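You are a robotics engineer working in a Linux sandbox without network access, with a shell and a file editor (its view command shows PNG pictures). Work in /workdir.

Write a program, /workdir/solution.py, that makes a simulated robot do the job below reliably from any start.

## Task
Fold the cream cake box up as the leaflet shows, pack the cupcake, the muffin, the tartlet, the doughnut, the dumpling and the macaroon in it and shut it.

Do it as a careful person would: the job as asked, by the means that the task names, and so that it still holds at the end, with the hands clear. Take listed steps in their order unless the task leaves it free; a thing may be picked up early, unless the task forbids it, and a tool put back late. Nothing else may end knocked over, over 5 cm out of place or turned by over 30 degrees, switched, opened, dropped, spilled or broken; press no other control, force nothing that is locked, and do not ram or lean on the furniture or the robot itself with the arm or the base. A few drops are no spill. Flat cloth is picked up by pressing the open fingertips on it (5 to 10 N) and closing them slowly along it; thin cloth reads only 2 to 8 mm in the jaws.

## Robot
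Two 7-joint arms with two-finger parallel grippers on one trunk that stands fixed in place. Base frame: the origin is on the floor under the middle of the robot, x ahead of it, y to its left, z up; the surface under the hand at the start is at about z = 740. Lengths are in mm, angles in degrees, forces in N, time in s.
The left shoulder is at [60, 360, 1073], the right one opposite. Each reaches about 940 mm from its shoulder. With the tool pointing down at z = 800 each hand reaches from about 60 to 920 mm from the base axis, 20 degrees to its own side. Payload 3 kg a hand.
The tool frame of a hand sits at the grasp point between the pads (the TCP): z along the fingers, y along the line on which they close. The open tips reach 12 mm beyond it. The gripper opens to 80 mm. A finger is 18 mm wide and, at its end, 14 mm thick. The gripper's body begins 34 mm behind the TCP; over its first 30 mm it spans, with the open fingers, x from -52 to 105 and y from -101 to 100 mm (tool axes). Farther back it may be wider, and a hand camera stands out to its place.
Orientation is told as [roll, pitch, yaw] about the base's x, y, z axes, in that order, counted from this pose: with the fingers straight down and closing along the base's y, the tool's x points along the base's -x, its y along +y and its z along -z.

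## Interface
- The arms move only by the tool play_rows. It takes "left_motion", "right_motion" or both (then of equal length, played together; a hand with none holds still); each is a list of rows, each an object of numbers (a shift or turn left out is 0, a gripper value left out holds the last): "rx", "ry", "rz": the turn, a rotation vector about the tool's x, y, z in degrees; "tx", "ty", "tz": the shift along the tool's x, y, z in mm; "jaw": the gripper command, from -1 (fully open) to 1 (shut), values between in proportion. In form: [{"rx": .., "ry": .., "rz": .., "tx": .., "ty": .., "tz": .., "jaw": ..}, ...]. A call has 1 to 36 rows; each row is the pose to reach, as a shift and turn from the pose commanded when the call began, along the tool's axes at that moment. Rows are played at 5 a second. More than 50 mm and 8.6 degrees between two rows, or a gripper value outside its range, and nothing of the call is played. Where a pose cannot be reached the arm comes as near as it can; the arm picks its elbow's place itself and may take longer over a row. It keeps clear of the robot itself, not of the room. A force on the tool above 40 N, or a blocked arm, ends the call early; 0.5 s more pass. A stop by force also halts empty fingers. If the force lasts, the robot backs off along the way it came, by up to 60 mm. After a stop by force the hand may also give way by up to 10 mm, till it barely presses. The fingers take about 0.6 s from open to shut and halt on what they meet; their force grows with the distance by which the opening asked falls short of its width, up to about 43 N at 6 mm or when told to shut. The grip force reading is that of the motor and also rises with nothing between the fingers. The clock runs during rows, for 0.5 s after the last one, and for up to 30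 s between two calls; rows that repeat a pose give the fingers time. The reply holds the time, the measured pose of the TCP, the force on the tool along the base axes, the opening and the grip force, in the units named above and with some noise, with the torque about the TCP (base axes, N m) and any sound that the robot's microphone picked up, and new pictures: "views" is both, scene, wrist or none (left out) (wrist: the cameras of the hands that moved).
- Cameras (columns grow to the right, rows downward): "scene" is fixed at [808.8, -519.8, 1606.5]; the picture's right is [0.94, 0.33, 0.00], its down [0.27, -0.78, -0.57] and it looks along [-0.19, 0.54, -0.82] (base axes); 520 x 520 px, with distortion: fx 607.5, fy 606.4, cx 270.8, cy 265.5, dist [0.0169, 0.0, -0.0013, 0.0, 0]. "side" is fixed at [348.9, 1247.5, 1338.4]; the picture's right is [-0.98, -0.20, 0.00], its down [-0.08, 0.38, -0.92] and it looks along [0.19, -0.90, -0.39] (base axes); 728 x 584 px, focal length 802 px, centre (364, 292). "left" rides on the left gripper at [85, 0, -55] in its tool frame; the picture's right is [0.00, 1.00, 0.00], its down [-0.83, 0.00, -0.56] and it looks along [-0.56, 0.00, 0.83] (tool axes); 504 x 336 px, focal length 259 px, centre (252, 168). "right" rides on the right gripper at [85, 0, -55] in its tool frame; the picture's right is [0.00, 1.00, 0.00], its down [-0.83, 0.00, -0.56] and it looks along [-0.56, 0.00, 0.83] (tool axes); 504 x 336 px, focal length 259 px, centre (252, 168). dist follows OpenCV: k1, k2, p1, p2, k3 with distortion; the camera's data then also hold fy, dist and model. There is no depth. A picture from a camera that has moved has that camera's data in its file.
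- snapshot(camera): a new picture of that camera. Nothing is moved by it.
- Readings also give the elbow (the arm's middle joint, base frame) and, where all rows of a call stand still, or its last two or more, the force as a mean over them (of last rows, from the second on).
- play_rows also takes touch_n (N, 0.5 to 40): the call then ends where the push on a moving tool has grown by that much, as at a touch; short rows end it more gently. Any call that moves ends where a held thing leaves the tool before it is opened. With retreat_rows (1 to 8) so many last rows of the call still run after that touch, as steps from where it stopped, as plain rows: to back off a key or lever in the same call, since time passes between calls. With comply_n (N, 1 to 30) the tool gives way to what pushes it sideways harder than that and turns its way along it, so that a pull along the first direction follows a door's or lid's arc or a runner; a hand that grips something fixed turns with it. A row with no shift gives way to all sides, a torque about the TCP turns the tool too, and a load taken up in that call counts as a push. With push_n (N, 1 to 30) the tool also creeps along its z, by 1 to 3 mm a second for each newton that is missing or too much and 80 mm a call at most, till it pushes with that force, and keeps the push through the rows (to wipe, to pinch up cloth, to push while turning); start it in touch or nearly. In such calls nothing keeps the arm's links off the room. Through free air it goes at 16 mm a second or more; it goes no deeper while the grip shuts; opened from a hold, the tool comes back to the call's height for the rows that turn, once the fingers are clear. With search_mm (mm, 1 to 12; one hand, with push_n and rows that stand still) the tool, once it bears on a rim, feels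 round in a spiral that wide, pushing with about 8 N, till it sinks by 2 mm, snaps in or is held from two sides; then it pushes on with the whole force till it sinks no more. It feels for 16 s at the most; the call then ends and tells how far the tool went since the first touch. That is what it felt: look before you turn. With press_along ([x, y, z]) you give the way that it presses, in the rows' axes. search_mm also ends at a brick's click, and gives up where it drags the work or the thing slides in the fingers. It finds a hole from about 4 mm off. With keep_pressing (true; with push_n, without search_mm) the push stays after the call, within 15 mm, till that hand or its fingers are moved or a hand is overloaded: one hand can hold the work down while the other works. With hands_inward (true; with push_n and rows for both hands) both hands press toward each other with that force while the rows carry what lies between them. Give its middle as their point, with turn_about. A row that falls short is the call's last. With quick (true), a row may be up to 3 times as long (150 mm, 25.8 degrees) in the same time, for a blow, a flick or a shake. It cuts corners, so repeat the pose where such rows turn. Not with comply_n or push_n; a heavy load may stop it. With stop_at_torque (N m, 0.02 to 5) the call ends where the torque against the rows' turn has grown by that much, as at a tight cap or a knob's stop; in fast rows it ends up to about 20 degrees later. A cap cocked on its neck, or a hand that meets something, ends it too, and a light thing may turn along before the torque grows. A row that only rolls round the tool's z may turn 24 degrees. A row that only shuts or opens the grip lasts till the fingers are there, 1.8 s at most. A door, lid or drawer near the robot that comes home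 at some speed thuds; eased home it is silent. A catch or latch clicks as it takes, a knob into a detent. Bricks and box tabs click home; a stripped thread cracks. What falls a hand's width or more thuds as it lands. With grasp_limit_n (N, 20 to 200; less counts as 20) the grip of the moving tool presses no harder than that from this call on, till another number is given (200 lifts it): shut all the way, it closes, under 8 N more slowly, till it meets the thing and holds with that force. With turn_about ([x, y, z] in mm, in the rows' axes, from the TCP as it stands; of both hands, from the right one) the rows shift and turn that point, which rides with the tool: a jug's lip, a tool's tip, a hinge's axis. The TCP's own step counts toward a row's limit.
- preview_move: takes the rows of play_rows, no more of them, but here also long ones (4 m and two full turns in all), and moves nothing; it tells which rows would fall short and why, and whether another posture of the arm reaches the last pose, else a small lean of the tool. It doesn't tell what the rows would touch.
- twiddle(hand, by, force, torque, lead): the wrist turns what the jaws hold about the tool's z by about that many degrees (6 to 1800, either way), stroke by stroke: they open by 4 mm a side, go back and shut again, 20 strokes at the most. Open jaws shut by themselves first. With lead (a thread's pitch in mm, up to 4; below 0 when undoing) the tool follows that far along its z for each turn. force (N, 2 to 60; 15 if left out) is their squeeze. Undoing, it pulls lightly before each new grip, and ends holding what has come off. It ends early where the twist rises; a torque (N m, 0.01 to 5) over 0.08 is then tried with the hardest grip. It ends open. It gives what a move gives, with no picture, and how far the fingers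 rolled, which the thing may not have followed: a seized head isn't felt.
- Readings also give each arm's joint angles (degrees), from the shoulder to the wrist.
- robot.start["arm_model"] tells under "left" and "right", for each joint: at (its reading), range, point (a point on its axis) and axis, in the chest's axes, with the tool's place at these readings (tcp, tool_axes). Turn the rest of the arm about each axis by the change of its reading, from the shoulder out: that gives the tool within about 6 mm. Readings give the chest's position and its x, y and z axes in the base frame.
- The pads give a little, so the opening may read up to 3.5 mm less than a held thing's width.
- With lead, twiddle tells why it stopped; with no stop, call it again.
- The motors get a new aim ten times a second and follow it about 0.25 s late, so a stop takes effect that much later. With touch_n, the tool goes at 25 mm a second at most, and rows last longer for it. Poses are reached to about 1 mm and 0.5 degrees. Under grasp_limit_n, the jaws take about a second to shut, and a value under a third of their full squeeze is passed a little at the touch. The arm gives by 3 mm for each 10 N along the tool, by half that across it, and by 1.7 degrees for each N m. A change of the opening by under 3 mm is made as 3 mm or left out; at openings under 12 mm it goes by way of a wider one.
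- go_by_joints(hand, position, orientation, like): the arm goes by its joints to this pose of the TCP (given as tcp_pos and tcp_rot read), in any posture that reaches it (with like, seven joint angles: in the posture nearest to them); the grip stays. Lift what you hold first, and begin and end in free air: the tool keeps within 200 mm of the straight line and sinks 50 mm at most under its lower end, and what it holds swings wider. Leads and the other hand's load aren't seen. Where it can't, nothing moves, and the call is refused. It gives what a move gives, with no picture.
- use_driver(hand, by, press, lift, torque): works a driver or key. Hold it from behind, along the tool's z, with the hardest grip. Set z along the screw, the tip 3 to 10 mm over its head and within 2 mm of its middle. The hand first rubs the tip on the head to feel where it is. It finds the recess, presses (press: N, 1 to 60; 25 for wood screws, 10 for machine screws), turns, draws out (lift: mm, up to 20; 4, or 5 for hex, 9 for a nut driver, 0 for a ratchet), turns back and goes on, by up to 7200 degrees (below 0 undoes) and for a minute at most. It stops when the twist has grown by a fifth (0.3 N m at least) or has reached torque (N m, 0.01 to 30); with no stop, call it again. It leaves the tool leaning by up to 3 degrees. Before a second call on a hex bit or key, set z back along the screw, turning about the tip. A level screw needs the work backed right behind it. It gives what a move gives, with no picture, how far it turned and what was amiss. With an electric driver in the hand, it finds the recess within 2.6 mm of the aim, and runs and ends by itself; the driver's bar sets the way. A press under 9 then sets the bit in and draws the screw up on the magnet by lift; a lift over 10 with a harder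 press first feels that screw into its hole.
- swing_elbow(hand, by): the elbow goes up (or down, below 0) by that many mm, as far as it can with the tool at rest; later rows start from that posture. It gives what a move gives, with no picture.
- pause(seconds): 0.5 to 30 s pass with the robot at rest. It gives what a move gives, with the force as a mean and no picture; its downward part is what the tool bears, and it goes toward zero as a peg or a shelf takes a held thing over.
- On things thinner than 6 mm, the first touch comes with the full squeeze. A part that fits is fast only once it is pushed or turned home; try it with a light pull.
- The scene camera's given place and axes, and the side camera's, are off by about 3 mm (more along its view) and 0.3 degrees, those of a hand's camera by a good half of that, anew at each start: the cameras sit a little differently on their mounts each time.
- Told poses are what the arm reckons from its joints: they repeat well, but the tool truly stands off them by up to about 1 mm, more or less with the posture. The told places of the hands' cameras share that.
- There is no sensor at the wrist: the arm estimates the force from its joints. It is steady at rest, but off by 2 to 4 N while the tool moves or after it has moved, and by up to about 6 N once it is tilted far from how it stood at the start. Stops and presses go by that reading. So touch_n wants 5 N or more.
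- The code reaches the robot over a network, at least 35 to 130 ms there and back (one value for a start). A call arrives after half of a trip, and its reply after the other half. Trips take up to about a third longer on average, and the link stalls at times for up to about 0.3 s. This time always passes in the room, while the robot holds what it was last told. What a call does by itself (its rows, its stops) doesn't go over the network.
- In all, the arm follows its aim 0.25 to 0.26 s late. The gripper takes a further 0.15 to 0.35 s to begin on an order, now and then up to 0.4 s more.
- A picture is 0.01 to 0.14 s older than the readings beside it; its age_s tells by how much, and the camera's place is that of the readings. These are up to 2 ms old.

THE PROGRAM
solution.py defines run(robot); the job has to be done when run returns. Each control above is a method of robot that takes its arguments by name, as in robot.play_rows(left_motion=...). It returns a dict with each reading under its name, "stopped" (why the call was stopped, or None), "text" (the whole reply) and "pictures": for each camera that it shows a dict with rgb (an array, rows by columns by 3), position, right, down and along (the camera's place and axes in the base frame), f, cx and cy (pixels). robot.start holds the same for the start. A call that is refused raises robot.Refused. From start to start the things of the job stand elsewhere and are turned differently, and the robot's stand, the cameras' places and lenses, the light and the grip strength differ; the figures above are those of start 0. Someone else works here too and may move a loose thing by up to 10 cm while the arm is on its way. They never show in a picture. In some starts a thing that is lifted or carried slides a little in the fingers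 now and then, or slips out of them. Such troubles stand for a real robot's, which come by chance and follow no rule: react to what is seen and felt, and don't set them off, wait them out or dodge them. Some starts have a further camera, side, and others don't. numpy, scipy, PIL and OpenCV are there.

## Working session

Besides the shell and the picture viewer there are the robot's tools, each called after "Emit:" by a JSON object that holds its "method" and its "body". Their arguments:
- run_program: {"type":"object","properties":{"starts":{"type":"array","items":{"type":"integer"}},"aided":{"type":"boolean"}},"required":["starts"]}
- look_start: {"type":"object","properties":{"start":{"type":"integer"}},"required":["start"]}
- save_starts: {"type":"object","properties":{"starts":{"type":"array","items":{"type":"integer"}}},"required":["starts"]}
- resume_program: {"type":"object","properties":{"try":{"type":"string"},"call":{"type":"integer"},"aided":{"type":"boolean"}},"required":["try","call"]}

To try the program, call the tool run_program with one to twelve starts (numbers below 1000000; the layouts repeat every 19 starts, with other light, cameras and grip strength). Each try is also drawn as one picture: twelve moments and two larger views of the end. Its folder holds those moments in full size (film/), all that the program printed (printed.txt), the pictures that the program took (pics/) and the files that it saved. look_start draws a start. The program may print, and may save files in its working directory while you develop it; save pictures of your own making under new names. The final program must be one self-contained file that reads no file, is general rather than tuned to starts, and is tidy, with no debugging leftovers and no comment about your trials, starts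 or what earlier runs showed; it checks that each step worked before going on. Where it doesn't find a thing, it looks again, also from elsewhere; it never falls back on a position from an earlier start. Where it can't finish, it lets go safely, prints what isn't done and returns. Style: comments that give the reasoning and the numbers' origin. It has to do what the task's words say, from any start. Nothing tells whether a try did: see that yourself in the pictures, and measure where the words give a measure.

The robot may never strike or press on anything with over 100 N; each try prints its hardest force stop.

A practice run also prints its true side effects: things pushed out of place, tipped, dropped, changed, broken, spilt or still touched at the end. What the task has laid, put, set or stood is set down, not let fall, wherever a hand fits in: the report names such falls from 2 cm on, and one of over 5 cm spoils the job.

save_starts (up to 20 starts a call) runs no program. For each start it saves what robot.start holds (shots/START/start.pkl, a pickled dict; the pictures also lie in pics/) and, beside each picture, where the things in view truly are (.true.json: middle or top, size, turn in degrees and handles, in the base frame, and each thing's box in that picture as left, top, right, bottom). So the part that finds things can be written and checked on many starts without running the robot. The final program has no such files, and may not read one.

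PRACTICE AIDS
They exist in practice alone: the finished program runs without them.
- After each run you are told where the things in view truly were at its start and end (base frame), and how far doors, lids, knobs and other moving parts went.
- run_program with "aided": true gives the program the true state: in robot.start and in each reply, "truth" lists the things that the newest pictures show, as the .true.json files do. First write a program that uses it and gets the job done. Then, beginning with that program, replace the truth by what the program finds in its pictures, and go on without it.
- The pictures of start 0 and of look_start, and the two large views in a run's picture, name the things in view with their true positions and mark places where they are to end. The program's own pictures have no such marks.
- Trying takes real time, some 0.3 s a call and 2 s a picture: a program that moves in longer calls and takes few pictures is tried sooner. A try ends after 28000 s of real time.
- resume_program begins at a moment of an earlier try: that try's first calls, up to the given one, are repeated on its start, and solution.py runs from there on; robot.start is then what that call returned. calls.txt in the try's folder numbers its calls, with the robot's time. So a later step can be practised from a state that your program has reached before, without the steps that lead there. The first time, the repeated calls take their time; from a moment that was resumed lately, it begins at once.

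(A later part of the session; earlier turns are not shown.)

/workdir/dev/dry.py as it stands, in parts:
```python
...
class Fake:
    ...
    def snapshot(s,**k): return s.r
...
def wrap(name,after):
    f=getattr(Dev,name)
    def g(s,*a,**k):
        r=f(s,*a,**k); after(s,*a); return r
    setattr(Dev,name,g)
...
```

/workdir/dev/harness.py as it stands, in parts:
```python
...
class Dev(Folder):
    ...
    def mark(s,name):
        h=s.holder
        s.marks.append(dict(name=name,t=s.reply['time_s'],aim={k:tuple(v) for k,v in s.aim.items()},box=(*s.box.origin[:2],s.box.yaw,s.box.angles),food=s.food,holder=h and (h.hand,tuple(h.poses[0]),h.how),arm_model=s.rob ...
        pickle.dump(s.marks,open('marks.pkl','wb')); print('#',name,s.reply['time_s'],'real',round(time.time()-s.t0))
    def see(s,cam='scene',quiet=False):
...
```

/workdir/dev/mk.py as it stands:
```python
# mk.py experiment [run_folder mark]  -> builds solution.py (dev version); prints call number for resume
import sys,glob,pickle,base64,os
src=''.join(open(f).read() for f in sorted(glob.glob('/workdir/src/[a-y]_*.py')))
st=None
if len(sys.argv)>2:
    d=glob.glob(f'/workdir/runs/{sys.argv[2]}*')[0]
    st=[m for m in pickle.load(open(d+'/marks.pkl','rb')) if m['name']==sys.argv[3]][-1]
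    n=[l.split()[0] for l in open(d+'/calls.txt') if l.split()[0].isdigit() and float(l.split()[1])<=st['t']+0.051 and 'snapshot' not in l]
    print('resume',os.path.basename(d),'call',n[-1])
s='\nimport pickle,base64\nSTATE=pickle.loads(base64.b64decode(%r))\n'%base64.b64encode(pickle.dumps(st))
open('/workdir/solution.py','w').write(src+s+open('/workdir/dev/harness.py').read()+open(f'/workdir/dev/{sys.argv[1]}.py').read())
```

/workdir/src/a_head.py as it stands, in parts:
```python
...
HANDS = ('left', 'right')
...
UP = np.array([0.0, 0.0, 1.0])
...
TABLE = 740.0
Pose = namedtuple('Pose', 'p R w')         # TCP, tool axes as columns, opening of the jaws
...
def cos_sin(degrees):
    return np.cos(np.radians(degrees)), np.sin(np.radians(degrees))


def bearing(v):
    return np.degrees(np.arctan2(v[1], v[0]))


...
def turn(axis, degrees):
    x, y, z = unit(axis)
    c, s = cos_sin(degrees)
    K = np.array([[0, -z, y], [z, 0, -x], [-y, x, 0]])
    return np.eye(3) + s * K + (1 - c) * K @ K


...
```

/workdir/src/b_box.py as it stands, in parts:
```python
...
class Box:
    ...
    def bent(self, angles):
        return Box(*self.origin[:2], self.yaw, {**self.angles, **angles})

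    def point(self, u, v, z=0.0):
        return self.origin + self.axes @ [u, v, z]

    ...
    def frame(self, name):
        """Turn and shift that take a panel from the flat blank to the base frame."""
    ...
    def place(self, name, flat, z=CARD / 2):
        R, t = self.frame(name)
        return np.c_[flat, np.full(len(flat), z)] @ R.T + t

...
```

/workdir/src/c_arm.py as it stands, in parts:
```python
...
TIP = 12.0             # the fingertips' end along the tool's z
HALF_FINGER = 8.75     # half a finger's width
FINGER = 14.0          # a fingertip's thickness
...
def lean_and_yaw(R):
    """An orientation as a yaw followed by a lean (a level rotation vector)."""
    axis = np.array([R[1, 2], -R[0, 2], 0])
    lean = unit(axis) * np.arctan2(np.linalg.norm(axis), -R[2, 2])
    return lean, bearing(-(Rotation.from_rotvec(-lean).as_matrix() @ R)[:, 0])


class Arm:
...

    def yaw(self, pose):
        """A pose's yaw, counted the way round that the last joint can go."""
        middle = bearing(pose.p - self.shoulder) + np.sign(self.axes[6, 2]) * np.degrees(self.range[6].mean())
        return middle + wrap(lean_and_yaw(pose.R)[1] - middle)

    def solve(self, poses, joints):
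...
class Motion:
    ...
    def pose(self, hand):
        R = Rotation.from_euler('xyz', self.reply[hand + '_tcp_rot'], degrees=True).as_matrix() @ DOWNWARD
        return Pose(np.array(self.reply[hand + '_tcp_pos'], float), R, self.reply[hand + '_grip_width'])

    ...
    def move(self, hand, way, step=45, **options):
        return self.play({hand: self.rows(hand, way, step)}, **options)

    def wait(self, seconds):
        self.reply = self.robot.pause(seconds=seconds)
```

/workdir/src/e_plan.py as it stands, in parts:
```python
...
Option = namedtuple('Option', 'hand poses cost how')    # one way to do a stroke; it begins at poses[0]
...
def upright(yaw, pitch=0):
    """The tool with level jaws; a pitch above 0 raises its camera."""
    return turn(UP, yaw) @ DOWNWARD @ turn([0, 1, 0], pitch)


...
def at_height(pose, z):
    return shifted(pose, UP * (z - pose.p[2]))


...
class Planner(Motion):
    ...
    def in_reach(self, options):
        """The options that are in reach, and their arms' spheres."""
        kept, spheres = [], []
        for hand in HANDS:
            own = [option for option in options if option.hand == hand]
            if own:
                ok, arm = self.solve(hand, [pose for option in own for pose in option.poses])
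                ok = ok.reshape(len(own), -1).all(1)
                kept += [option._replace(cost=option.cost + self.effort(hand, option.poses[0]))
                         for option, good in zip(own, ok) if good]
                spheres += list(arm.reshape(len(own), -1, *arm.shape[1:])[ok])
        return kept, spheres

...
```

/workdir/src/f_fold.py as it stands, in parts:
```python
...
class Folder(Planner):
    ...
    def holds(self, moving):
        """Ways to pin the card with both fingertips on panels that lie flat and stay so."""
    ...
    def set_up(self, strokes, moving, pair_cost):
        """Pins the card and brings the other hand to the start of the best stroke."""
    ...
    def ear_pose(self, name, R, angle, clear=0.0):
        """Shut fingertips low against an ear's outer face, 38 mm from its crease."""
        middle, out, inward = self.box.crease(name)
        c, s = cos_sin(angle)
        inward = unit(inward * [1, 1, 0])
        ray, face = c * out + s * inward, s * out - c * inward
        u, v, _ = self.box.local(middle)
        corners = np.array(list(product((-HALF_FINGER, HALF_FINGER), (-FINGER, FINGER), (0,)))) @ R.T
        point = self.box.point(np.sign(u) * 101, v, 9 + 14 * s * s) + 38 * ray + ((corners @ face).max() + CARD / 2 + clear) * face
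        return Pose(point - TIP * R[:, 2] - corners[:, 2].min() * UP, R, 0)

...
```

Emit:
{"method": "resume_program", "body": {"try": "035_start0", "call": 52, "aided": true}}

```text
start 0: the program ran to its end; ended at 307 s after 98 calls; force stops 0; side effects: order box lid is still touched; picture: runs/037_start0/film.png
truly, at the start (base frame, mm): cream cake box middle [572.0, 117.0, 741.0], turned 1.0 degrees; cupcake middle [590.0, -228.0, 754.0], turned -3.0 degrees; cream cake box inside top [572.0, 119.0, 743.0], turned 1.0 degrees; muffin middle [720.0, -254.0, 755.0], turned -153.0 degrees; tartlet middle [611.0, -96.0, 752.0], turned 5.0 degrees; doughnut middle [448.0, -168.0, 754.0], turned 89.0 degrees; dumpling middle [528.0, -154.0, 755.0], turned -11.0 degrees; macaroon middle [733.0, -76.0, 755.0], turned 81.0 degrees; cream cake box left side middle [452.0, 115.0, 741.0], turned to 0.0 degrees (shut 90.0, open 0.0); cream cake box back wall middle [570.0, 215.0, 741.0], turned to -0.0 degrees (shut 90.0, open 0.0); cream cake box left back ear middle [450.0, 212.0, 741.0], turned to 0.0 degrees (shut 90.0, open 0.0); cream cake box front wall middle [574.0, 19.0, 741.0], turned to -0.0 degrees (shut 90.0, open 0.0); cream cake box left front ear middle [454.0, 14.0, 741.0], turned to -0.0 degrees (shut 90.0, open 0.0); cream cake box lid middle [569.0, 308.0, 741.0], turned to 0.0 degrees (shut 90.0, open 0.0); cream cake box left lid wing middle [458.0, 309.0, 741.0], turned to 0.0 degrees (shut 90.0, open 0.0); cream cake box wall top middle [575.0, -6.0, 741.0], turned to -0.0 degrees (shut 90.0, open 0.0)
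truly, at the end (base frame, mm): cream cake box middle [571.0, 117.0, 742.0], turned -2.0 degrees; cupcake middle [590.0, -228.0, 754.0], turned -3.0 degrees; cream cake box inside top [571.0, 119.0, 743.0], turned -2.0 degrees; muffin middle [720.0, -254.0, 755.0], turned -153.0 degrees; tartlet middle [611.0, -96.0, 752.0], turned 5.0 degrees; doughnut middle [448.0, -168.0, 754.0], turned 89.0 degrees; dumpling middle [528.0, -154.0, 755.0], turned -11.0 degrees; macaroon middle [733.0, -76.0, 755.0], turned 81.0 degrees; cream cake box inner wall middle [566.0, -28.0, 761.0], turned to 1.2 degrees (shut 90.0, open 0.0); cream cake box wall top middle [567.0, -5.0, 752.0], turned to 7.9 degrees (shut 90.0, open 0.0); cream cake box right lid wing middle [688.0, 307.0, 741.0], turned to 0.1 degrees (shut 90.0, open 0.0); cream cake box front wall middle [568.0, 19.0, 746.0], turned to 12.5 degrees (shut 90.0, open 0.0); cream cake box lid middle [577.0, 308.0, 741.0], turned to 0.1 degrees (shut 90.0, open 0.0); cream cake box lid flap middle [580.0, 397.0, 741.0], turned to 0.1 degrees (shut 90.0, open 0.0); cream cake box left front ear middle [489.0, 44.0, 770.0], turned to 84.9 degrees (shut 90.0, open 0.0); cream cake box right front ear middle [650.0, 38.0, 771.0], turned to 83.1 degrees (shut 90.0, open 0.0)
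truly, parts that move: cream cake box left side turns from 90 (shut) to 0 (open) degrees: 0 at the start, 0 to 90.7 on the way, 73.5 at the end; cream cake box back wall turns from 90 (shut) to 0 (open) degrees: -0 at the start, -0.1 to -0 on the way, -0 at the end; cream cake box left back ear turns from 90 (shut) to 0 (open) degrees: 0 at the start, -1.1 to 146.8 on the way, 84 at the end; cream cake box front wall turns from 90 (shut) to 0 (open) degrees: -0 at the start, -1.1 to 34.5 on the way, 12.5 at the end; cream cake box left front ear turns from 90 (shut) to 0 (open) degrees: -0 at the start, -1.1 to 148.5 on the way, 84.9 at the end; cream cake box lid turns from 90 (shut) to 0 (open) degrees: 0 at the start, 0 to 0.2 on the way, 0.1 at the end; cream cake box left lid wing turns from 90 (shut) to 0 (open) degrees: 0 at the start, 0 to 0.2 on the way, 0.2 at the end; cream cake box wall top turns from 90 (shut) to 0 (open) degrees: -0 at the start, -0 to 22.2 on the way, 7.9 at the end
.5] e [0.  0.2 1.8] F [-0.7  0.6  6.4] T [ 2. -0.  1.] w 76.5 | oF [-3.5 -2.6 30.3]
  r 282.6 [ -19.8 -128.5   13.8] e [ 0.2 -2.1  0.3] F [-1.3 -7.4  4.1] T [ 1. -0. -0.] w 76.8 | oF [-3.3 -2.2 30.2]
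  r 284.0 [ -19.6 -127.6   14.2] e [ 0.8 -8.5 -1. ] F [ -3.5 -20.    3.9] T [-0. -2. -1.] w 78.4 | oF [-1.3 14.3 28.5]
  l 284.0 [ 60.6 230.2  16.9] e [ 6.6  6.4 14.5] F [-1.3 14.3 28.5] T [ 3. -4.  0.] w 0.0 | oF [ -3.5 -20.    3.9]
  l 286.1 [ 60.6 230.4  16.9] e [ 5.6 -2.2 14.1] F [-3.7 -2.1 30.1] T [ 1. -4.  1.] w 0.0 | oF [ 1.2 -2.   0.9]
   SEE right {'wall top': 3.2} [[572.0, 116.0, 742.0], -2.0, 0] 10
   SEE right {} [[572.0, 116.0, 742.0], -2.0, 0] 10
  r 290.1 [ -19.9 -133.3   13.3] e [0.1 0.1 1.6] F [ 0.9 -1.6  6.3] T [1. 1. 0.] w 76.5 | oF [-3.6 -2.3 30.2]
  r 291.5 [ -20.2 -128.6   13.4] e [-0.2 -2.2  0.1] F [ 0.7 -7.3  3.8] T [ 4. -2. -0.] w 76.8 | oF [-3.5 -2.  30.2]
  r 292.8 [ -20.1 -127.    14. ] e [ 0.4 -7.9 -1.1] F [ -2.4 -21.3   3. ] T [ 2. -1. -0.] w 78.4 | oF [-1.3 14.  28.6]
  l 292.8 [ 57.6 231.2  16.9] e [ 6.5  6.6 14.5] F [-1.3 14.  28.6] T [ 3. -4.  0.] w 0.0 | oF [ -2.4 -21.3   3. ]
  l 295.0 [ 57.6 231.4  16.9] e [ 5.6 -2.1 14.1] F [-4.4 -1.  30.7] T [ 1. -4.  1.] w 0.0 | oF [-0.7 -2.4  1.8]
   SEE right {'inner wall': 12.3, 'wall top': 22.2, 'front wall': 31.1} [[572.0, 116.0, 742.0], -2.0, 0] 10
   SEE right {'inner wall': 1.2, 'wall top': 7.8, 'front wall': 10.8} [[572.0, 116.0, 742.0], -2.0, 0] 10
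  r 299.0 [ -20.5 -132.9   13.9] e [-0.5  0.5  2.2] F [-0.5 -0.4  6.8] T [ 3. -1.  0.] w 76.5 | oF [-4.5 -0.6 30.7]
  r 300.3 [ -20.  -127.    14.7] e [ 0.  -0.6  0.8] F [ 0.2 -4.8  3.9] T [ 4. -2.  1.] w 76.5 | oF [-4.6 -0.6 30.5]
  r 301.5 [ -19.8 -126.6   14.7] e [ 0.2 -3.2  0.8] F [-0.4 -9.1  4.4] T [ 4. -2.  2.] w 77.1 | oF [-4.5 -0.1 30.7]
  r 302.8 [ -19.6 -125.    14.8] e [ 0.8 -7.9 -0.6] F [ -4.1 -21.2   6. ] T [ 3. -1. -0.] w 78.7 | oF [-1.  15.2 28.3]
  l 302.8 [ 57.7 231.8  16.9] e [ 6.6  5.9 14.5] F [-1.  15.2 28.3] T [ 2. -4.  1.] w 0.0 | oF [ -4.1 -21.2   6. ]
  r 305.0 [-20.9 -93.5  77.4] e [-0.9 -1.1 -0.8] F [-0.9 -4.6  1.8] T [ 1. -1. -0.] w 76.8 | oF [-1.1  0.4 29.5]
  l 305.0 [ 57.8 231.7  16.9] e [ 5.8 -1.9 14.1] F [-1.1  0.4 29.5] T [ 1. -4.  2.] w 0.0 | oF [-0.9 -4.6  1.8]
   SEE right {'inner wall': 8.2, 'wall top': 17.8, 'front wall': 34.5} [[571.0, 117.0, 746.0], -2.0, 4] 10
   SEE right {'inner wall': 1.2, 'wall top': 7.9, 'front wall': 12.5} [[571.0, 117.0, 742.0], -2.0, 0] 10
# front break 307.0 real 303
```

```bash
cd /workdir; grep -v "^  [lr] " runs/037_start0/printed.txt | head -34 | cut -c1-150; grep "^  [lr] " runs/037_start0/printed.txt | head -14 | cut -c1-150
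```

```text
   SEE scene {} [[575.0, 117.0, 741.0], -1.0, 0] 10
  PAIR ('right', 180, 12) [] hold ('left', 0, 0) (-80, 190) 8.9 s
   SEE right {} [[575.0, 116.0, 742.0], -1.0, 0] 10
   SEE right {'left front ear': 71.8, 'left side': 88.4} [[575.0, 116.0, 742.0], -1.0, 0] 10
   SEE right {'left front ear': 110.8, 'left side': 90.6} [[575.0, 116.0, 742.0], -1.0, 0] 10
   SEE right {'left front ear': 148.5, 'left side': 77.7} [[575.0, 116.0, 742.0], -1.0, 0] 10
   SEE right {'left front ear': 85.1} [[575.0, 116.0, 742.0], -1.0, 0] 10
# left front 163.4 real 64
  PAIR ('right', 180, -12) [] hold ('left', 0, 0) (-80, 190) 7.9 s
   SEE right {} [[575.0, 116.0, 742.0], -1.0, 0] 10
   SEE right {'right front ear': 72.0, 'right side': 86.8} [[575.0, 116.0, 742.0], -1.0, 0] 10
   SEE right {'right front ear': 110.9} [[575.0, 116.0, 742.0], -1.0, 0] 10
   SEE right {'right front ear': 145.5, 'right side': 73.3} [[575.0, 116.0, 742.0], -1.0, 0] 10
   SEE right {'right front ear': 83.4} [[575.0, 116.0, 742.0], -1.0, 0] 10
# right front 185.4 real 110
  PAIR ('left', -150, -16) [] hold ('right', 60, -17) (0, -52) 4.4 s
   SEE left {'right side': 70.0} [[575.0, 116.0, 741.0], -1.0, 0] 10
   SEE left {'right back ear': 74.6, 'right side': 85.5} [[575.0, 116.0, 741.0], -1.0, 0] 10
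   SEE left {'right back ear': 107.7, 'right side': 86.9} [[575.0, 116.0, 741.0], -1.0, 0] 10
   SEE left {'right back ear': 158.4, 'right side': 77.6} [[575.0, 116.0, 741.0], -1.0, 0] 10
   SEE left {'right back ear': 91.4, 'right side': 68.7} [[575.0, 116.0, 741.0], -1.0, 0] 10
# right back 220.4 real 163
  PAIR ('right', 0, -12) [] hold ('left', -150, -17) (62, 235) 10.3 s
   SEE right {'left side': 72.7} [[575.0, 116.0, 742.0], -1.0, 0] 10
   SEE right {'left back ear': 73.4, 'left side': 84.9} [[575.0, 116.0, 742.0], -1.0, 0] 10
   SEE right {'left back ear': 110.4, 'left side': 87.9} [[575.0, 116.0, 742.0], -1.0, 0] 10
   SEE right {'left back ear': 146.5, 'left side': 77.5} [[575.0, 116.0, 742.0], -1.0, 0] 10
   SEE right {'left back ear': 84.0, 'left side': 73.5} [[575.0, 116.0, 742.0], -1.0, 0] 10
# left back 252.9 real 220
  PAIR ('right', 0, 0) [-20, -1, 0] hold ('left', -150, -17) (62, 235) 6.0 s
   SEE right {} [[575.0, 116.0, 742.0], -1.0, 0] 10
   SEE right {'wall top': 0.8, 'inner wall': -1.1} [[574.0, 115.0, 742.0], -1.0, 0] 10
   SEE right {} [[574.0, 115.0, 742.0], -1.0, 0] 10
   SEE right {'front wall': -0.8} [[573.0, 116.0, 742.0], -1.0, 0] 10
  l 146.2 [-79.6 189.5  15.1] e [ 5.1 -0.9 14.3] F [-1.4  1.6 34.1] T [ 0.  1. -0.] w 0.0 | oF [1.2 0.1 1.1]
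  r 155.9 [-62.8 -80.   36.1] e [-0.5  0.   0.5] F [ 0.8 -2.3  3.8] T [ 3. -0.  0.] w 0.0 | oF [-1.7  1.7 33.7]
  r 177.7 [ 62.5 -79.6  36.7] e [0.1 0.4 1.1] F [-0.4 -3.5  3.1] T [ 4. -1.  0.] w 0.0 | oF [ 0.3  1.9 34.5]
  r 205.3 [  3.  -47.8  16.4] e [ 4.2  3.1 13.6] F [ 1.2  2.7 27.7] T [-1. -2.  0.] w 0.0 | oF [2.1 1.6 0.9]
  l 237.4 [ 58.2 231.1  16.7] e [ 5.1 -1.5 13.9] F [-4.6 -0.5 31.8] T [ 2. -3. -1.] w 0.0 | oF [-1.  -0.8  0.7]
  r 263.4 [ -20.1 -133.1   13.4] e [-0.1  0.3  1.7] F [-0.1 -1.6  8.3] T [ 2. -1.  0.] w 76.2 | oF [-4.  -1.1 31.7]
  r 264.8 [ -19.5 -128.5   13.4] e [ 0.5 -2.1  0. ] F [-0.4 -7.8  5.8] T [ 3. -2. -1.] w 76.8 | oF [-3.6 -1.1 31.5]
  r 266.1 [ -20.2 -127.3   14. ] e [ 0.2 -8.  -1.1] F [ -1.  -19.6   4.5] T [ 3. -1. -1.] w 78.1 | oF [-2.1 15.8 30.1]
  l 266.1 [ 58.4 231.1  16.7] e [ 6.3  7.  14.3] F [-2.1 15.8 30.1] T [ 4. -4. -1.] w 0.0 | oF [ -1.  -19.6   4.5]
  l 268.3 [ 58.5 229.9  16.9] e [ 5.5 -2.7 14.1] F [-3.6 -3.  30.6] T [ 2. -5.  1.] w 0.0 | oF [-2.3 -0.9  0. ]
  r 272.3 [ -19.7 -133.1   13.5] e [0.3 0.3 1.8] F [-1.1 -1.3  6.2] T [ 4. -1.  2.] w 76.5 | oF [-3.5 -3.1 30.7]
  r 273.6 [ -19.6 -128.7   13.6] e [ 0.4 -2.3  0.1] F [-2.4 -9.2  5.4] T [ 4. -4.  0.] w 76.8 | oF [-3.6 -2.8 30.6]
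  r 275.0 [ -20.2 -127.    13.9] e [ 0.2 -6.9 -1.1] F [ -2.8 -18.9   3.7] T [ 2. -3. -1.] w 78.1 | oF [-0.4 12.2 28.1]
  l 275.0 [ 59.6 231.1  16.9] e [ 6.4  5.1 14.4] F [-0.4 12.2 28.1] T [ 3. -5. -0.] w 0.0 | oF [ -2.8 -18.9   3.7]
```

```bash
cd /workdir
python3 - <<'E'
s=open('src/f_fold.py').read()
s=s.replace("9 + 14 * s * s)","np.interp(angle, (25, 100, 145), (7, 26, 17)))")
open('src/f_fold.py','w').write(s)
E
cat > dev/x4.py <<'E'
def floor_holds(d):
    H=Folder.holds(d,{'back wall':1})
    return [h for h in H if h.how[1]<60]
def run(robot):
    d=Dev(robot); d.see('right'); d.holds=lambda m:floor_holds(d)
    def tip(R,u,v,z):
        c=np.array(list(product((-HALF_FINGER, HALF_FINGER), (-FINGER, FINGER), (TIP,)))) @ R.T
        ev=d.box.axes[:,1]
        lead=c[np.argsort(-c@ev)[:2]].mean(0)
        return Pose(d.box.point(u,v,z)-lead,R,0)
    def arc(a): c,s=cos_sin(a); return (-76.5-84*c+np.interp(a,(20,90),(6,8)), max(84*s-9,8))
    strokes=[]
    for hand,u,yaw,pitch in product(HANDS,(-20,0,20),(90,270),(-10,0,10)):
        R=upright(d.box.yaw+yaw,pitch)
        strokes.append(Option(hand,[tip(R,u,-172,62),tip(R,u,-172,18),tip(R,u,-70,78),tip(R,u,-40,46),tip(R,u,-40,22)],abs(pitch)/10+abs(u)/40,(u,R)))
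    s=d.set_up(strokes,{'front wall':90},lambda a,b:0); h=s.hand; u,R=s.how
    d.see(h)
    d.move(h,[tip(R,u,-172,16)],20)
    d.move(h,[tip(R,u,*arc(a)) for a in np.linspace(20,60,6)],14); d.see(h)
    d.move(h,[tip(R,u,*arc(a)) for a in np.linspace(68,90,4)],14); d.see(h)
    def top(t): c,s=cos_sin(t); return (-76.5+35*s-1.4*c,44.5+35*c+1.4*s)
    for ts in ((20,30),(40,50,60),(70,80,90)):
        d.move(h,[tip(R,u,*top(t)) for t in ts],14); d.see(h)
    d.mark('top')
    def inn(t): c,s=cos_sin(t); return (-69.8+24*c+1.4*s+17.5,44.5-24*s+1.4*c)
    for ts in ((5,15,25),(35,45),(55,65)):
        d.move(h,[tip(R,u,*inn(t)) for t in ts],6); d.see(h)
    robot.snapshot(camera='scene')
    d.wait(5); d.mark('in')
    d.move(h,[tip(R,u,*inn(t)) for t in (45,20,0)]+[tip(R,u,-30,100)],14); d.see(h); d.see('scene'); d.mark('rolled')
E
python3 dev/mk.py x4 037 "front break"
```

```text
resume 037_start0 call 149
```

Emit:
{"method": "resume_program", "body": {"try": "037_start0", "call": 149, "aided": true}}

```text
start 0: the program crashed; ended at 307 s after 1 calls; force stops 0; side effects: order box lid is still touched; picture: runs/038_start0/film.png
truly, at the start (base frame, mm): cream cake box middle [572.0, 117.0, 741.0], turned 1.0 degrees; cupcake middle [590.0, -228.0, 754.0], turned -3.0 degrees; cream cake box inside top [572.0, 119.0, 743.0], turned 1.0 degrees; muffin middle [720.0, -254.0, 755.0], turned -153.0 degrees; tartlet middle [611.0, -96.0, 752.0], turned 5.0 degrees; doughnut middle [448.0, -168.0, 754.0], turned 89.0 degrees; dumpling middle [528.0, -154.0, 755.0], turned -11.0 degrees; macaroon middle [733.0, -76.0, 755.0], turned 81.0 degrees; cream cake box left side middle [452.0, 115.0, 741.0], turned to 0.0 degrees (shut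 90.0, open 0.0); cream cake box back wall middle [570.0, 215.0, 741.0], turned to -0.0 degrees (shut 90.0, open 0.0); cream cake box left back ear middle [450.0, 212.0, 741.0], turned to 0.0 degrees (shut 90.0, open 0.0); cream cake box front wall middle [574.0, 19.0, 741.0], turned to -0.0 degrees (shut 90.0, open 0.0); cream cake box left front ear middle [454.0, 14.0, 741.0], turned to -0.0 degrees (shut 90.0, open 0.0); cream cake box lid middle [569.0, 308.0, 741.0], turned to 0.0 degrees (shut 90.0, open 0.0); cream cake box left lid wing middle [458.0, 309.0, 741.0], turned to 0.0 degrees (shut 90.0, open 0.0); cream cake box wall top middle [575.0, -6.0, 741.0], turned to -0.0 degrees (shut 90.0, open 0.0)
truly, at the end (base frame, mm): cream cake box middle [571.0, 117.0, 742.0], turned -2.0 degrees; cupcake middle [590.0, -228.0, 754.0], turned -3.0 degrees; cream cake box inside top [571.0, 119.0, 743.0], turned -2.0 degrees; muffin middle [720.0, -254.0, 755.0], turned -153.0 degrees; tartlet middle [611.0, -96.0, 752.0], turned 5.0 degrees; doughnut middle [448.0, -168.0, 754.0], turned 89.0 degrees; dumpling middle [528.0, -154.0, 755.0], turned -11.0 degrees; macaroon middle [733.0, -76.0, 755.0], turned 81.0 degrees; cream cake box inner wall middle [566.0, -28.0, 761.0], turned to 1.2 degrees (shut 90.0, open 0.0); cream cake box wall top middle [567.0, -5.0, 752.0], turned to 7.9 degrees (shut 90.0, open 0.0); cream cake box right lid wing middle [688.0, 307.0, 741.0], turned to 0.1 degrees (shut 90.0, open 0.0); cream cake box front wall middle [568.0, 19.0, 746.0], turned to 12.5 degrees (shut 90.0, open 0.0); cream cake box lid middle [577.0, 308.0, 741.0], turned to 0.1 degrees (shut 90.0, open 0.0); cream cake box lid flap middle [580.0, 397.0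, 741.0], turned to 0.1 degrees (shut 90.0, open 0.0); cream cake box left front ear middle [489.0, 44.0, 770.0], turned to 84.9 degrees (shut 90.0, open 0.0); cream cake box right front ear middle [650.0, 38.0, 771.0], turned to 83.1 degrees (shut 90.0, open 0.0)
truly, parts that move: cream cake box left side turns from 90 (shut) to 0 (open) degrees: 0 at the start, 0 to 90.7 on the way, 73.5 at the end; cream cake box back wall turns from 90 (shut) to 0 (open) degrees: -0 at the start, -0.1 to -0 on the way, -0 at the end; cream cake box left back ear turns from 90 (shut) to 0 (open) degrees: 0 at the start, -1.1 to 146.8 on the way, 84 at the end; cream cake box front wall turns from 90 (shut) to 0 (open) degrees: -0 at the start, -1.1 to 34.5 on the way, 12.5 at the end; cream cake box left front ear turns from 90 (shut) to 0 (open) degrees: -0 at the start, -1.1 to 148.5 on the way, 84.9 at the end; cream cake box lid turns from 90 (shut) to 0 (open) degrees: 0 at the start, 0 to 0.2 on the way, 0.1 at the end; cream cake box left lid wing turns from 90 (shut) to 0 (open) degrees: 0 at the start, 0 to 0.2 on the way, 0.2 at the end; cream cake box wall top turns from 90 (shut) to 0 (open) degrees: -0 at the start, -0 to 22.2 on the way, 7.9 at the end
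   SEE right {} [[571.0, 117.0, 742.0], -2.0, 0] 10
Traceback (most recent call last):
  File "solution.py", line 754, in run
    s=d.set_up(strokes,{'front wall':90},lambda a,b:0); h=s.hand; u,R=s.how
  File "solution.py", line 555, in set_up
    raise GiveUp('the hands find no room at the ' + next(iter(moving)))
<run_path>.GiveUp: the hands find no room at the front wall
```

```bash
cd /workdir; sed -i 's/; d.holds=lambda m:floor_holds(d)//; s/lambda a,b:0)/lambda a,b:abs(b.how[0]-a.how[0])\/30+b.how[1]\/100)/' dev/x4.py; python3 dev/mk.py x4 037 "front break"
```

```text
resume 037_start0 call 149
```

Emit:
{"method": "resume_program", "body": {"try": "037_start0", "call": 149, "aided": true}}

```text
start 0: the program crashed; ended at 319 s after 4 calls; force stops 0; side effects: none; picture: runs/039_start0/film.png
truly, at the start (base frame, mm): cream cake box middle [572.0, 117.0, 741.0], turned 1.0 degrees; cupcake middle [590.0, -228.0, 754.0], turned -3.0 degrees; cream cake box inside top [572.0, 119.0, 743.0], turned 1.0 degrees; muffin middle [720.0, -254.0, 755.0], turned -153.0 degrees; tartlet middle [611.0, -96.0, 752.0], turned 5.0 degrees; doughnut middle [448.0, -168.0, 754.0], turned 89.0 degrees; dumpling middle [528.0, -154.0, 755.0], turned -11.0 degrees; macaroon middle [733.0, -76.0, 755.0], turned 81.0 degrees; cream cake box left side middle [452.0, 115.0, 741.0], turned to 0.0 degrees (shut 90.0, open 0.0); cream cake box back wall middle [570.0, 215.0, 741.0], turned to -0.0 degrees (shut 90.0, open 0.0); cream cake box left back ear middle [450.0, 212.0, 741.0], turned to 0.0 degrees (shut 90.0, open 0.0); cream cake box front wall middle [574.0, 19.0, 741.0], turned to -0.0 degrees (shut 90.0, open 0.0); cream cake box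 left front ear middle [454.0, 14.0, 741.0], turned to -0.0 degrees (shut 90.0, open 0.0); cream cake box lid middle [569.0, 308.0, 741.0], turned to 0.0 degrees (shut 90.0, open 0.0); cream cake box left lid wing middle [458.0, 309.0, 741.0], turned to 0.0 degrees (shut 90.0, open 0.0); cream cake box wall top middle [575.0, -6.0, 741.0], turned to -0.0 degrees (shut 90.0, open 0.0)
truly, at the end (base frame, mm): cream cake box middle [571.0, 116.0, 742.0], turned -2.0 degrees; cupcake middle [590.0, -228.0, 754.0], turned -3.0 degrees; cream cake box inside top [571.0, 118.0, 743.0], turned -2.0 degrees; muffin middle [720.0, -254.0, 755.0], turned -153.0 degrees; tartlet middle [611.0, -96.0, 752.0], turned 5.0 degrees; doughnut middle [448.0, -168.0, 754.0], turned 89.0 degrees; dumpling middle [528.0, -154.0, 755.0], turned -11.0 degrees; macaroon middle [733.0, -76.0, 755.0], turned 81.0 degrees; cream cake box right lid wing middle [689.0, 307.0, 742.0], turned to 0.1 degrees (shut 90.0, open 0.0); cream cake box lid middle [578.0, 308.0, 742.0], turned to 0.1 degrees (shut 90.0, open 0.0); cream cake box lid flap middle [581.0, 396.0, 742.0], turned to 0.1 degrees (shut 90.0, open 0.0); cream cake box back wall middle [575.0, 215.0, 742.0], turned to -0.1 degrees (shut 90.0, open 0.0); cream cake box right back ear middle [658.0, 186.0, 770.0], turned to 91.2 degrees (shut 90.0, open 0.0); cream cake box left lid wing middle [467.0, 314.0, 742.0], turned to 0.2 degrees (shut 90.0, open 0.0); cream cake box left back ear middle [492.0, 195.0, 769.0], turned to 83.9 degrees (shut 90.0, open 0.0); cream cake box right side middle [678.0, 113.0, 762.0], turned to 68.7 degrees (shut 90.0, open 0.0)
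truly, parts that move: cream cake box left side turns from 90 (shut) to 0 (open) degrees: 0 at the start, 0 to 0 on the way, 0 at the end; cream cake box back wall turns from 90 (shut) to 0 (open) degrees: -0 at the start, -0.1 to -0 on the way, -0.1 at the end; cream cake box left back ear turns from 90 (shut) to 0 (open) degrees: 0 at the start, 0 to 83.9 on the way, 83.9 at the end; cream cake box front wall turns from 90 (shut) to 0 (open) degrees: -0 at the start, -0 to 12.5 on the way, 12.5 at the end; cream cake box left front ear turns from 90 (shut) to 0 (open) degrees: -0 at the start, -0 to 84.9 on the way, 84.9 at the end; cream cake box lid turns from 90 (shut) to 0 (open) degrees: 0 at the start, 0 to 0.1 on the way, 0.1 at the end; cream cake box left lid wing turns from 90 (shut) to 0 (open) degrees: 0 at the start, 0 to 0.2 on the way, 0.2 at the end; cream cake box wall top turns from 90 (shut) to 0 (open) degrees: -0 at the start, -0 to 7.9 on the way, 7.9 at the end
   SEE right {} [[571.0, 117.0, 742.0], -2.0, 0] 10
  PAIR ('right', 90, 0) [-20] hold ('left', -210, 0) (0, 190) 3.9 s
Traceback (most recent call last):
  File "solution.py", line 754, in run
    s=d.set_up(strokes,{'front wall':90},lambda a,b:abs(b.how[0]-a.how[0])/30+b.how[1]/100); h=s.hand; u,R=s.how
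  File "solution.py", line 557, in set_up
    self.pin(hold, stroke.poses[0])
    ~~~~~~~~^^^^^^^^^^^^^^^^^^^^^^^
  File "solution.py", line 543, in pin
    self.travel(hand, above)
    ~~~~~~~~~~~^^^^^^^^^^^^^
  File "solution.py", line 456, in travel
    raise GiveUp(f'there is no free way for the {hand} hand')
<run_path>.GiveUp: there is no free way for the left hand
```

```bash
cd /workdir; python3 - <<'E'
import pickle,numpy as np
s=pickle.load(open('shots/0/start.pkl','rb'))
np.set_printoptions(suppress=True,precision=3,linewidth=200)
for h in ('left','right'):
    for k,v in s['arm_model'][h].items(): print(h,k,np.array(v).tolist())
print([ (n,pickle.load(open(f'shots/{n}/start.pkl','rb'))['chest position']) for n in range(0,19,3)])
E
```

```text
left at [18.74, -7.13, 5.1, 129.77, 0.75, 57.33, 23.4]
left range [[-164.0, 164.0], [-99.0, 99.0], [-164.0, 164.0], [6.0, 174.0], [-164.0, 164.0], [-33.0, 179.0], [-209.0, 119.0]]
left point [[60.0, 360.0, 0.0], [60.0, 360.0, 0.0], [22.8, 372.6, 313.6], [97.7, 339.5, 323.8], [434.8, 192.4, 186.0], [434.8, 192.4, 186.0], [515.6, 157.5, 79.0]]
left axis [[0.0, 0.0, -1.0], [0.3213, 0.947, 0.0], [0.1176, -0.0399, -0.9923], [0.4036, 0.9149, 0.011], [-0.7727, 0.3343, 0.5396], [0.3971, 0.9178, 0.0001], [-0.0002, 0.0, 1.0]]
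left slides [False, False, False, False, False, False, False]
left tcp [515.6, 157.5, -21.0]
left tool_axes [[-1.0, -0.0001, -0.0002], [0.0, 1.0, 0.0], [0.0002, 0.0, -1.0]]
right at [-0.41, -12.94, 3.79, 138.61, 1.01, 54.39, 2.69]
right range [[-164.0, 164.0], [-99.0, 99.0], [-164.0, 164.0], [6.0, 174.0], [-164.0, 164.0], [-33.0, 179.0], [-209.0, 119.0]]
right point [[60.0, -360.0, 0.0], [60.0, -360.0, 0.0], [-10.8, -359.5, 308.0], [69.5, -354.6, 326.4], [429.0, -336.3, 169.4], [429.0, -336.3, 169.4], [516.8, -332.2, 62.3]]
right axis [[0.0, 0.0, 1.0], [0.0071, 1.0, 0.0], [-0.2239, 0.0016, 0.9746], [-0.0574, 0.9982, -0.0148], [0.8113, 0.038, -0.5834], [-0.0472, 0.9989, -0.0005], [-0.0014, -0.0005, -1.0]]
right slides [False, False, False, False, False, False, False]
right tcp [516.7, -332.2, -37.7]
right tool_axes [[-1.0, -0.0002, 0.0014], [-0.0002, 1.0, -0.0005], [-0.0014, -0.0005, -1.0]]
[(0, [0.1, 0.0, 1072.9]), (3, [-0.1, 0.1, 1073.1]), (6, [-0.0, -0.2, 1072.9]), (9, [0.0, -0.1, 1073.0]), (12, [0.1, 0.2, 1073.1]), (15, [-0.0, -0.0, 1073.1]), (18, [-0.0, -0.1, 1072.9])]
```

```bash
cd /workdir; python3 - <<'E'
s=open('src/c_arm.py').read()
s=s.replace('''    def yaw(self, pose):
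        """A pose's yaw, counted the way round that the last joint can go."""
        middle = bearing(pose.p - self.shoulder) + np.sign(self.axes[6, 2]) * np.degrees(self.range[6].mean())
        return middle + wrap(lean_and_yaw(pose.R)[1] - middle)
''','''    def easy_yaw(self, p):
        """The yaw at which the last joint stands in the middle of its range."""
        return bearing(p - self.shoulder) + np.sign(self.axes[6, 2]) * np.degrees(self.range[6].mean())

    def twist(self, pose):
        return wrap(lean_and_yaw(pose.R)[1] - self.easy_yaw(pose.p))

    def yaw(self, pose):
        """A pose's yaw, counted the way round that the last joint can go."""
        return self.easy_yaw(pose.p) + self.twist(pose)
''')
open('src/c_arm.py','w').write(s)
s=open('src/e_plan.py').read()
s=s.replace("own = [option for option in options if option.hand == hand]","own = [x for x in options if x.hand == hand and abs(self.arms[hand].twist(x.poses[0])) < 150]")
open('src/e_plan.py','w').write(s)
E
python3 dev/mk.py x4 037 "front break"
```

```text
resume 037_start0 call 149
```

Emit:
{"method": "resume_program", "body": {"try": "037_start0", "call": 149, "aided": true}}

```text
start 0: the program ran to its end; ended at 342 s after 28 calls; force stops 1, the hardest at 40 N; side effects: order box back is still touched; order box lid is still touched; picture: runs/040_start0/film.png
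truly, at the start (base frame, mm): cream cake box middle [572.0, 117.0, 741.0], turned 1.0 degrees; cupcake middle [590.0, -228.0, 754.0], turned -3.0 degrees; cream cake box inside top [572.0, 119.0, 743.0], turned 1.0 degrees; muffin middle [720.0, -254.0, 755.0], turned -153.0 degrees; tartlet middle [611.0, -96.0, 752.0], turned 5.0 degrees; doughnut middle [448.0, -168.0, 754.0], turned 89.0 degrees; dumpling middle [528.0, -154.0, 755.0], turned -11.0 degrees; macaroon middle [733.0, -76.0, 755.0], turned 81.0 degrees; cream cake box left side middle [452.0, 115.0, 741.0], turned to 0.0 degrees (shut 90.0, open 0.0); cream cake box back wall middle [570.0, 215.0, 741.0], turned to -0.0 degrees (shut 90.0, open 0.0); cream cake box left back ear middle [450.0, 212.0, 741.0], turned to 0.0 degrees (shut 90.0, open 0.0); cream cake box front wall middle [574.0, 19.0, 741.0], turned to -0.0 degrees (shut 90.0, open 0.0); cream cake box left front ear middle [454.0, 14.0, 741.0], turned to -0.0 degrees (shut 90.0, open 0.0); cream cake box lid middle [569.0, 308.0, 741.0], turned to 0.0 degrees (shut 90.0, open 0.0); cream cake box left lid wing middle [458.0, 309.0, 741.0], turned to 0.0 degrees (shut 90.0, open 0.0); cream cake box wall top middle [575.0, -6.0, 741.0], turned to -0.0 degrees (shut 90.0, open 0.0)
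truly, at the end (base frame, mm): cream cake box middle [572.0, 195.0, 742.0], turned -2.0 degrees; cupcake middle [590.0, -228.0, 754.0], turned -3.0 degrees; cream cake box inside top [572.0, 197.0, 743.0], turned -2.0 degrees; muffin middle [720.0, -254.0, 755.0], turned -153.0 degrees; tartlet middle [611.0, -96.0, 752.0], turned 5.0 degrees; doughnut middle [448.0, -168.0, 754.0], turned 89.0 degrees; dumpling middle [528.0, -154.0, 755.0], turned -11.0 degrees; macaroon middle [733.0, -76.0, 755.0], turned 81.0 degrees; cream cake box back wall middle [575.0, 294.0, 742.0], turned to -0.0 degrees (shut 90.0, open 0.0); cream cake box inner wall middle [570.0, 115.0, 811.0], turned to 1.2 degrees (shut 90.0, open 0.0); cream cake box wall top middle [569.0, 110.0, 787.0], turned to 23.3 degrees (shut 90.0, open 0.0); cream cake box lid middle [577.0, 387.0, 741.0], turned to 0.0 degrees (shut 90.0, open 0.0); cream cake box front wall middle [569.0, 114.0, 763.0], turned to 77.1 degrees (shut 90.0, open 0.0); cream cake box right back ear middle [669.0, 266.0, 774.0], turned to 90.8 degrees (shut 90.0, open 0.0); cream cake box left back ear middle [480.0, 274.0, 773.0], turned to 83.4 degrees (shut 90.0, open 0.0); cream cake box right front ear middle [662.0, 121.0, 775.0], turned to 93.6 degrees (shut 90.0, open 0.0)
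truly, parts that move: cream cake box left side turns from 90 (shut) to 0 (open) degrees: 0 at the start, 0 to 0 on the way, 0 at the end; cream cake box back wall turns from 90 (shut) to 0 (open) degrees: -0 at the start, -0.1 to 7.4 on the way, -0 at the end; cream cake box left back ear turns from 90 (shut) to 0 (open) degrees: 0 at the start, 0 to 83.5 on the way, 83.4 at the end; cream cake box front wall turns from 90 (shut) to 0 (open) degrees: -0 at the start, -0 to 132.1 on the way, 77.1 at the end; cream cake box left front ear turns from 90 (shut) to 0 (open) degrees: -0 at the start, -0 to 162.1 on the way, 149.1 at the end; cream cake box lid turns from 90 (shut) to 0 (open) degrees: 0 at the start, 0 to 2.8 on the way, 0 at the end; cream cake box left lid wing turns from 90 (shut) to 0 (open) degrees: 0 at the start, 0 to 0.2 on the way, 0.2 at the end; cream cake box wall top turns from 90 (shut) to 0 (open) degrees: -0 at the start, -0 to 48.5 on the way, 23.3 at the end
all top': 37.9, 'front wall': 38.6} [[572.0, 117.0, 742.0], -2.0, 0] 10
  r 325.1 [ -0.1 -77.8  86.7] e [-0.1 -0.5 -0.3] F [ 1.4 -4.8  2.2] T [3. 1. 1.] w 0.0 | oF [ 1.2  3.3 32.9]
   SEE right {'lid': 2.3, 'wall top': 19.0, 'inner wall': 2.5, 'front wall': 86.4, 'left front ear': 88.3, 'right front ear': 88.9, 'back wall': 6.0} [[572.0, 118.0, 754.0], -2.0, 8] 10
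  r 326.1 [ -0.3 -70.1  87.8] e [-0.3 -1.1  0.3] F [ 0.9 -6.5  2.9] T [5. 0. 1.] w 0.0 | oF [ 0.8  4.  32.9]
   SEE right {'front wall': 95.3, 'right front ear': 104.2, 'left front ear': 108.6} [[572.0, 118.0, 756.0], -2.0, 9] 10
  r 327.3 [  2.4 -60.6  77.2] e [ 2.4 -4.9  2. ] F [  1.  -14.7   7.9] T [ 1.  1. -0.] w 0.0 | oF [ 1.8  4.1 32.1]
   SEE right {'lid': 0.0, 'wall top': 28.3, 'front wall': 108.0, 'back wall': 7.4, 'right front ear': 153.0, 'left front ear': 154.6} [[572.0, 118.0, 751.0], -2.0, 7] 10
  r 328.8 [  4.4 -60.5  61.5] e [  4.4 -10.2   3.6] F [ 0.2 -1.2  6. ] T [ 1.  0. -0.] w 0.0 | oF [0.6 1.1 2.2]
  TXT ['stopped in row 3 (left hand): the force on the tool passed its limit at 40 N (the readings are from after the stop); the commanded pose is now the measured one'] stopped in row 3 (left hand): the force on the tool passed its limit at 40 N (the readings are from after the stop); the commanded pose is now the measured one
   SEE right {'wall top': 18.1, 'front wall': 103.5, 'back wall': -0.0, 'right front ear': 123.7, 'left front ear': 124.8} [[573.0, 130.0, 742.0], -1.0, 0] 10
# top 328.8 real 32
  r 331.1 [  1.3 -34.9  56.9] e [1.5 3.8 9.3] F [-0.9 -0.8 21.6] T [ 5. -3.  2.] w 0.0 | oF [-0.3  0.6  1.6]
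   SEE right {'wall top': 26.0, 'front wall': 115.2, 'right front ear': 155.6, 'left front ear': 155.9} [[574.0, 157.0, 741.0], -2.0, 0] 10
  r 333.0 [  2.  -40.   52.4] e [ 2.   3.1 11.9] F [-0.4 -4.  25.1] T [ 7. -1.  1.] w 0.0 | oF [1.6 0.7 0. ]
   SEE right {'wall top': 36.8, 'front wall': 123.2, 'right front ear': 162.0, 'left front ear': 162.1} [[575.0, 172.0, 741.0], -2.0, 0] 10
  r 334.4 [  3.5 -46.4  48.7] e [ 3.5  3.2 13.4] F [ 0.3 -4.3 27.8] T [ 6. -3.  0.] w 0.0 | oF [1.3 0.6 0.1]
   SEE right {'wall top': 48.5, 'front wall': 128.1, 'right front ear': 156.3, 'left front ear': 156.5} [[575.0, 177.0, 741.0], -2.0, 0] 10
# in 340.0 real 51
   SEE right {'inner wall': 1.2, 'wall top': 23.3, 'front wall': 77.2, 'right back ear': 90.8, 'right front ear': 93.7} [[572.0, 195.0, 742.0], -2.0, 0] 10
   SEE scene {} [[572.0, 195.0, 742.0], -2.0, 0] 10
# rolled 342.0 real 54
```

```bash
cd /workdir; head -9 runs/040_start0/printed.txt | cut -c1-250; ls runs/040_start0/film runs/040_start0/pics/*.png
```

```text
   SEE right {} [[571.0, 117.0, 742.0], -2.0, 0] 10
  PAIR ('right', 90, 0) [0] hold ('left', -150, 0) (0, 190) 3.3 s
  l 317.1 [  0.6 190.1  15.1] e [ 5.3 -0.2 14.3] F [-0.3  2.3 33.4] T [ 0. -2.  1.] w 0.0 | oF [-0.9 -1.2  0. ]
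   SEE right {} [[571.0, 116.0, 742.0], -2.0, 0] 10
  r 323.7 [   0.7 -120.4   76.5] e [ 0.7 -0.3  0.8] F [ 2.8 -3.2  3.3] T [1. 2. 0.] w 0.0 | oF [ 0.9  3.7 32.8]
   SEE right {'inner wall': 13.3, 'wall top': 37.9, 'front wall': 38.6} [[572.0, 117.0, 742.0], -2.0, 0] 10
  r 325.1 [ -0.1 -77.8  86.7] e [-0.1 -0.5 -0.3] F [ 1.4 -4.8  2.2] T [3. 1. 1.] w 0.0 | oF [ 1.2  3.3 32.9]
   SEE right {'lid': 2.3, 'wall top': 19.0, 'inner wall': 2.5, 'front wall': 86.4, 'left front ear': 88.3, 'right front ear': 88.9, 'back wall': 6.0} [[572.0, 118.0, 754.0], -2.0, 8] 10
  r 326.1 [ -0.3 -70.1  87.8] e [-0.3 -1.1  0.3] F [ 0.9 -6.5  2.9] T [5. 0. 1.] w 0.0 | oF [ 0.8  4.  32.9]
runs/040_start0/pics/183_right.png
runs/040_start0/pics/188_right.png
runs/040_start0/pics/192_right.png
runs/040_start0/pics/194_right.png
runs/040_start0/pics/196_right.png
runs/040_start0/pics/198_right.png
runs/040_start0/pics/200_right.png
runs/040_start0/pics/202_right.png
runs/040_start0/pics/204_right.png
runs/040_start0/pics/206_right.png
runs/040_start0/pics/207_scene.png
runs/040_start0/pics/210_right.png
runs/040_start0/pics/211_scene.png

runs/040_start0/film:
00_305s.png
01_305s.png
02_322s.png
03_322s.png
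04_322s.png
05_334s.png
06_334s.png
07_342s.png
08_342s.png
09_342s.png
10_342s.png
11_342s.png
```

View /workdir/runs/040_start0/film.png

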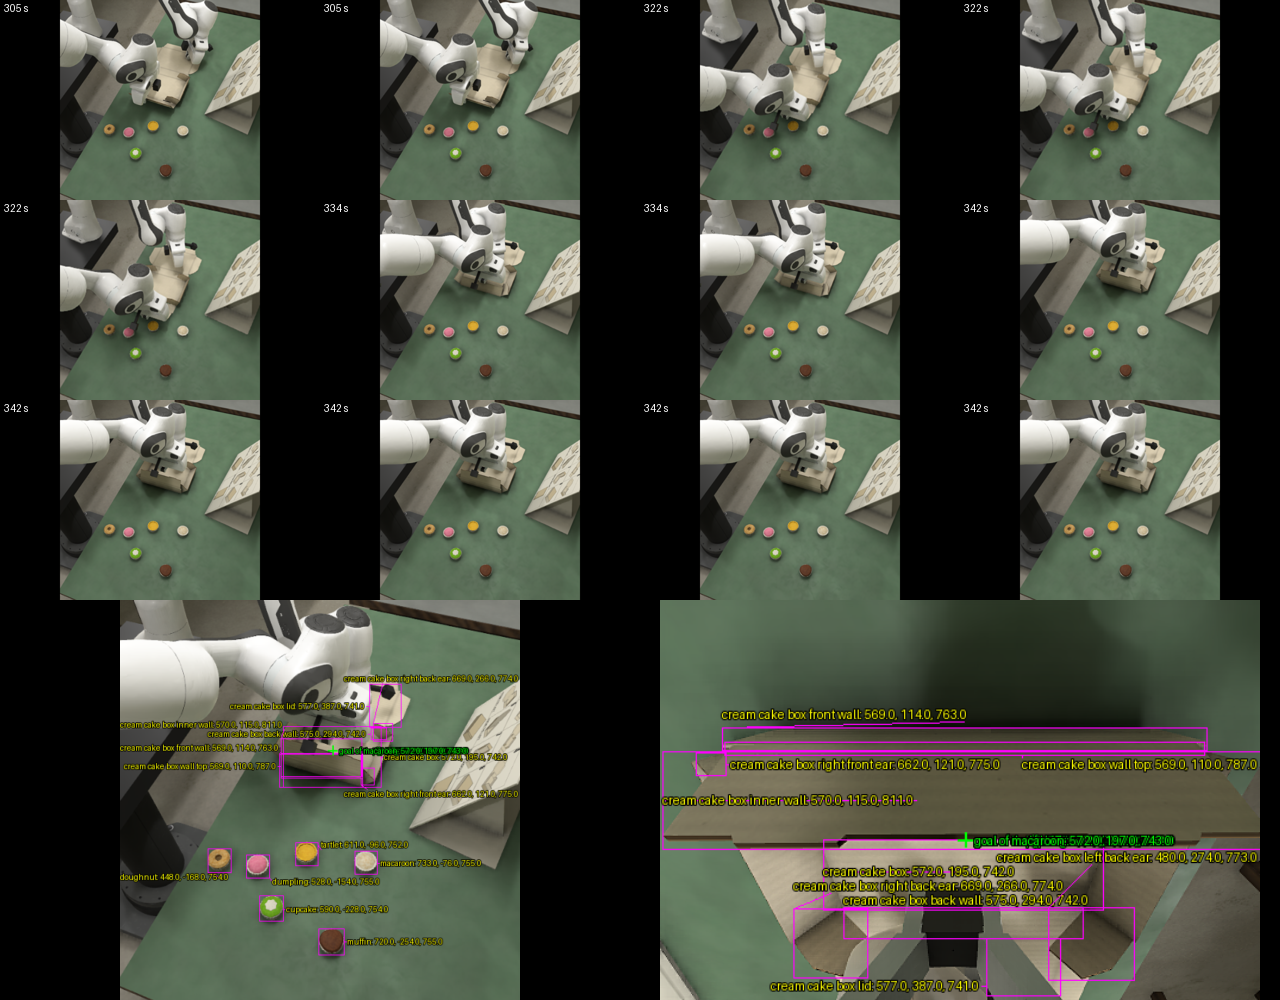

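```bash
cd /workdir
cat > dev/x5.py <<'E'
def run(robot):
    d=Dev(robot); d.see('right')
    ev=d.box.axes[:,1]
    def pose(R,u,a,f,clear=0):
        b=d.box.bent({'front wall':a,'wall top':f/2,'inner wall':f/2})
        c=np.array(list(product((-HALF_FINGER, HALF_FINGER), (-FINGER, FINGER), (TIP,)))) @ R.T
        lead=c[np.argsort(-c@ev)[:2]].mean(0)
        Rw,t=b.frame('inner wall'); 
        if -Rw[:,1]@ev < -R[:,2]@ev: p=b.place('inner wall',np.array([[u,-166.]]),0)[0]+9*R[:,2]
        else: p=b.place('inner wall',np.array([[u,-157.]]),0)[0]
        return Pose(p-lead-clear*ev,R,0)
    strokes=[]
    for hand,u,yaw,lean in product(HANDS,(-10,0,10),(90,270),(10,20)):
        R=turn(np.cross(ev,UP),-lean)@upright(d.box.yaw+yaw)
        p=pose(R,u,12,8,10)
        strokes.append(Option(hand,[at_height(p,TABLE+74),p,pose(R,u,15,70),pose(R,u,15,135)],abs(lean-20)/10+abs(u)/40,(u,R)))
    s=d.set_up(strokes,{'front wall':90},lambda a,b:abs(b.how[0]-a.how[0])/30+b.how[1]/100); h=s.hand; u,R=s.how
    d.see(h); d.mark('ready')
    d.move(h,[pose(R,u,12.5,9,10)],20)
    for fs in ((9,20,35,50),(65,80),(95,110),(122,135),(145,155)):
        d.move(h,[pose(R,u,np.interp(f,(9,50),(12.5,20)),f) for f in fs],14); d.see(h)
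    d.wait(5); d.see(h)
    d.move(h,[pose(R,u,20,f) for f in (140,120,100,80,60)]+[at_height(pose(R,u,20,60,5),TABLE+90)],14); d.see(h); d.see('scene'); d.mark('curled')
E
python3 dev/mk.py x5 037 "front break"
```

```text
resume 037_start0 call 149
```

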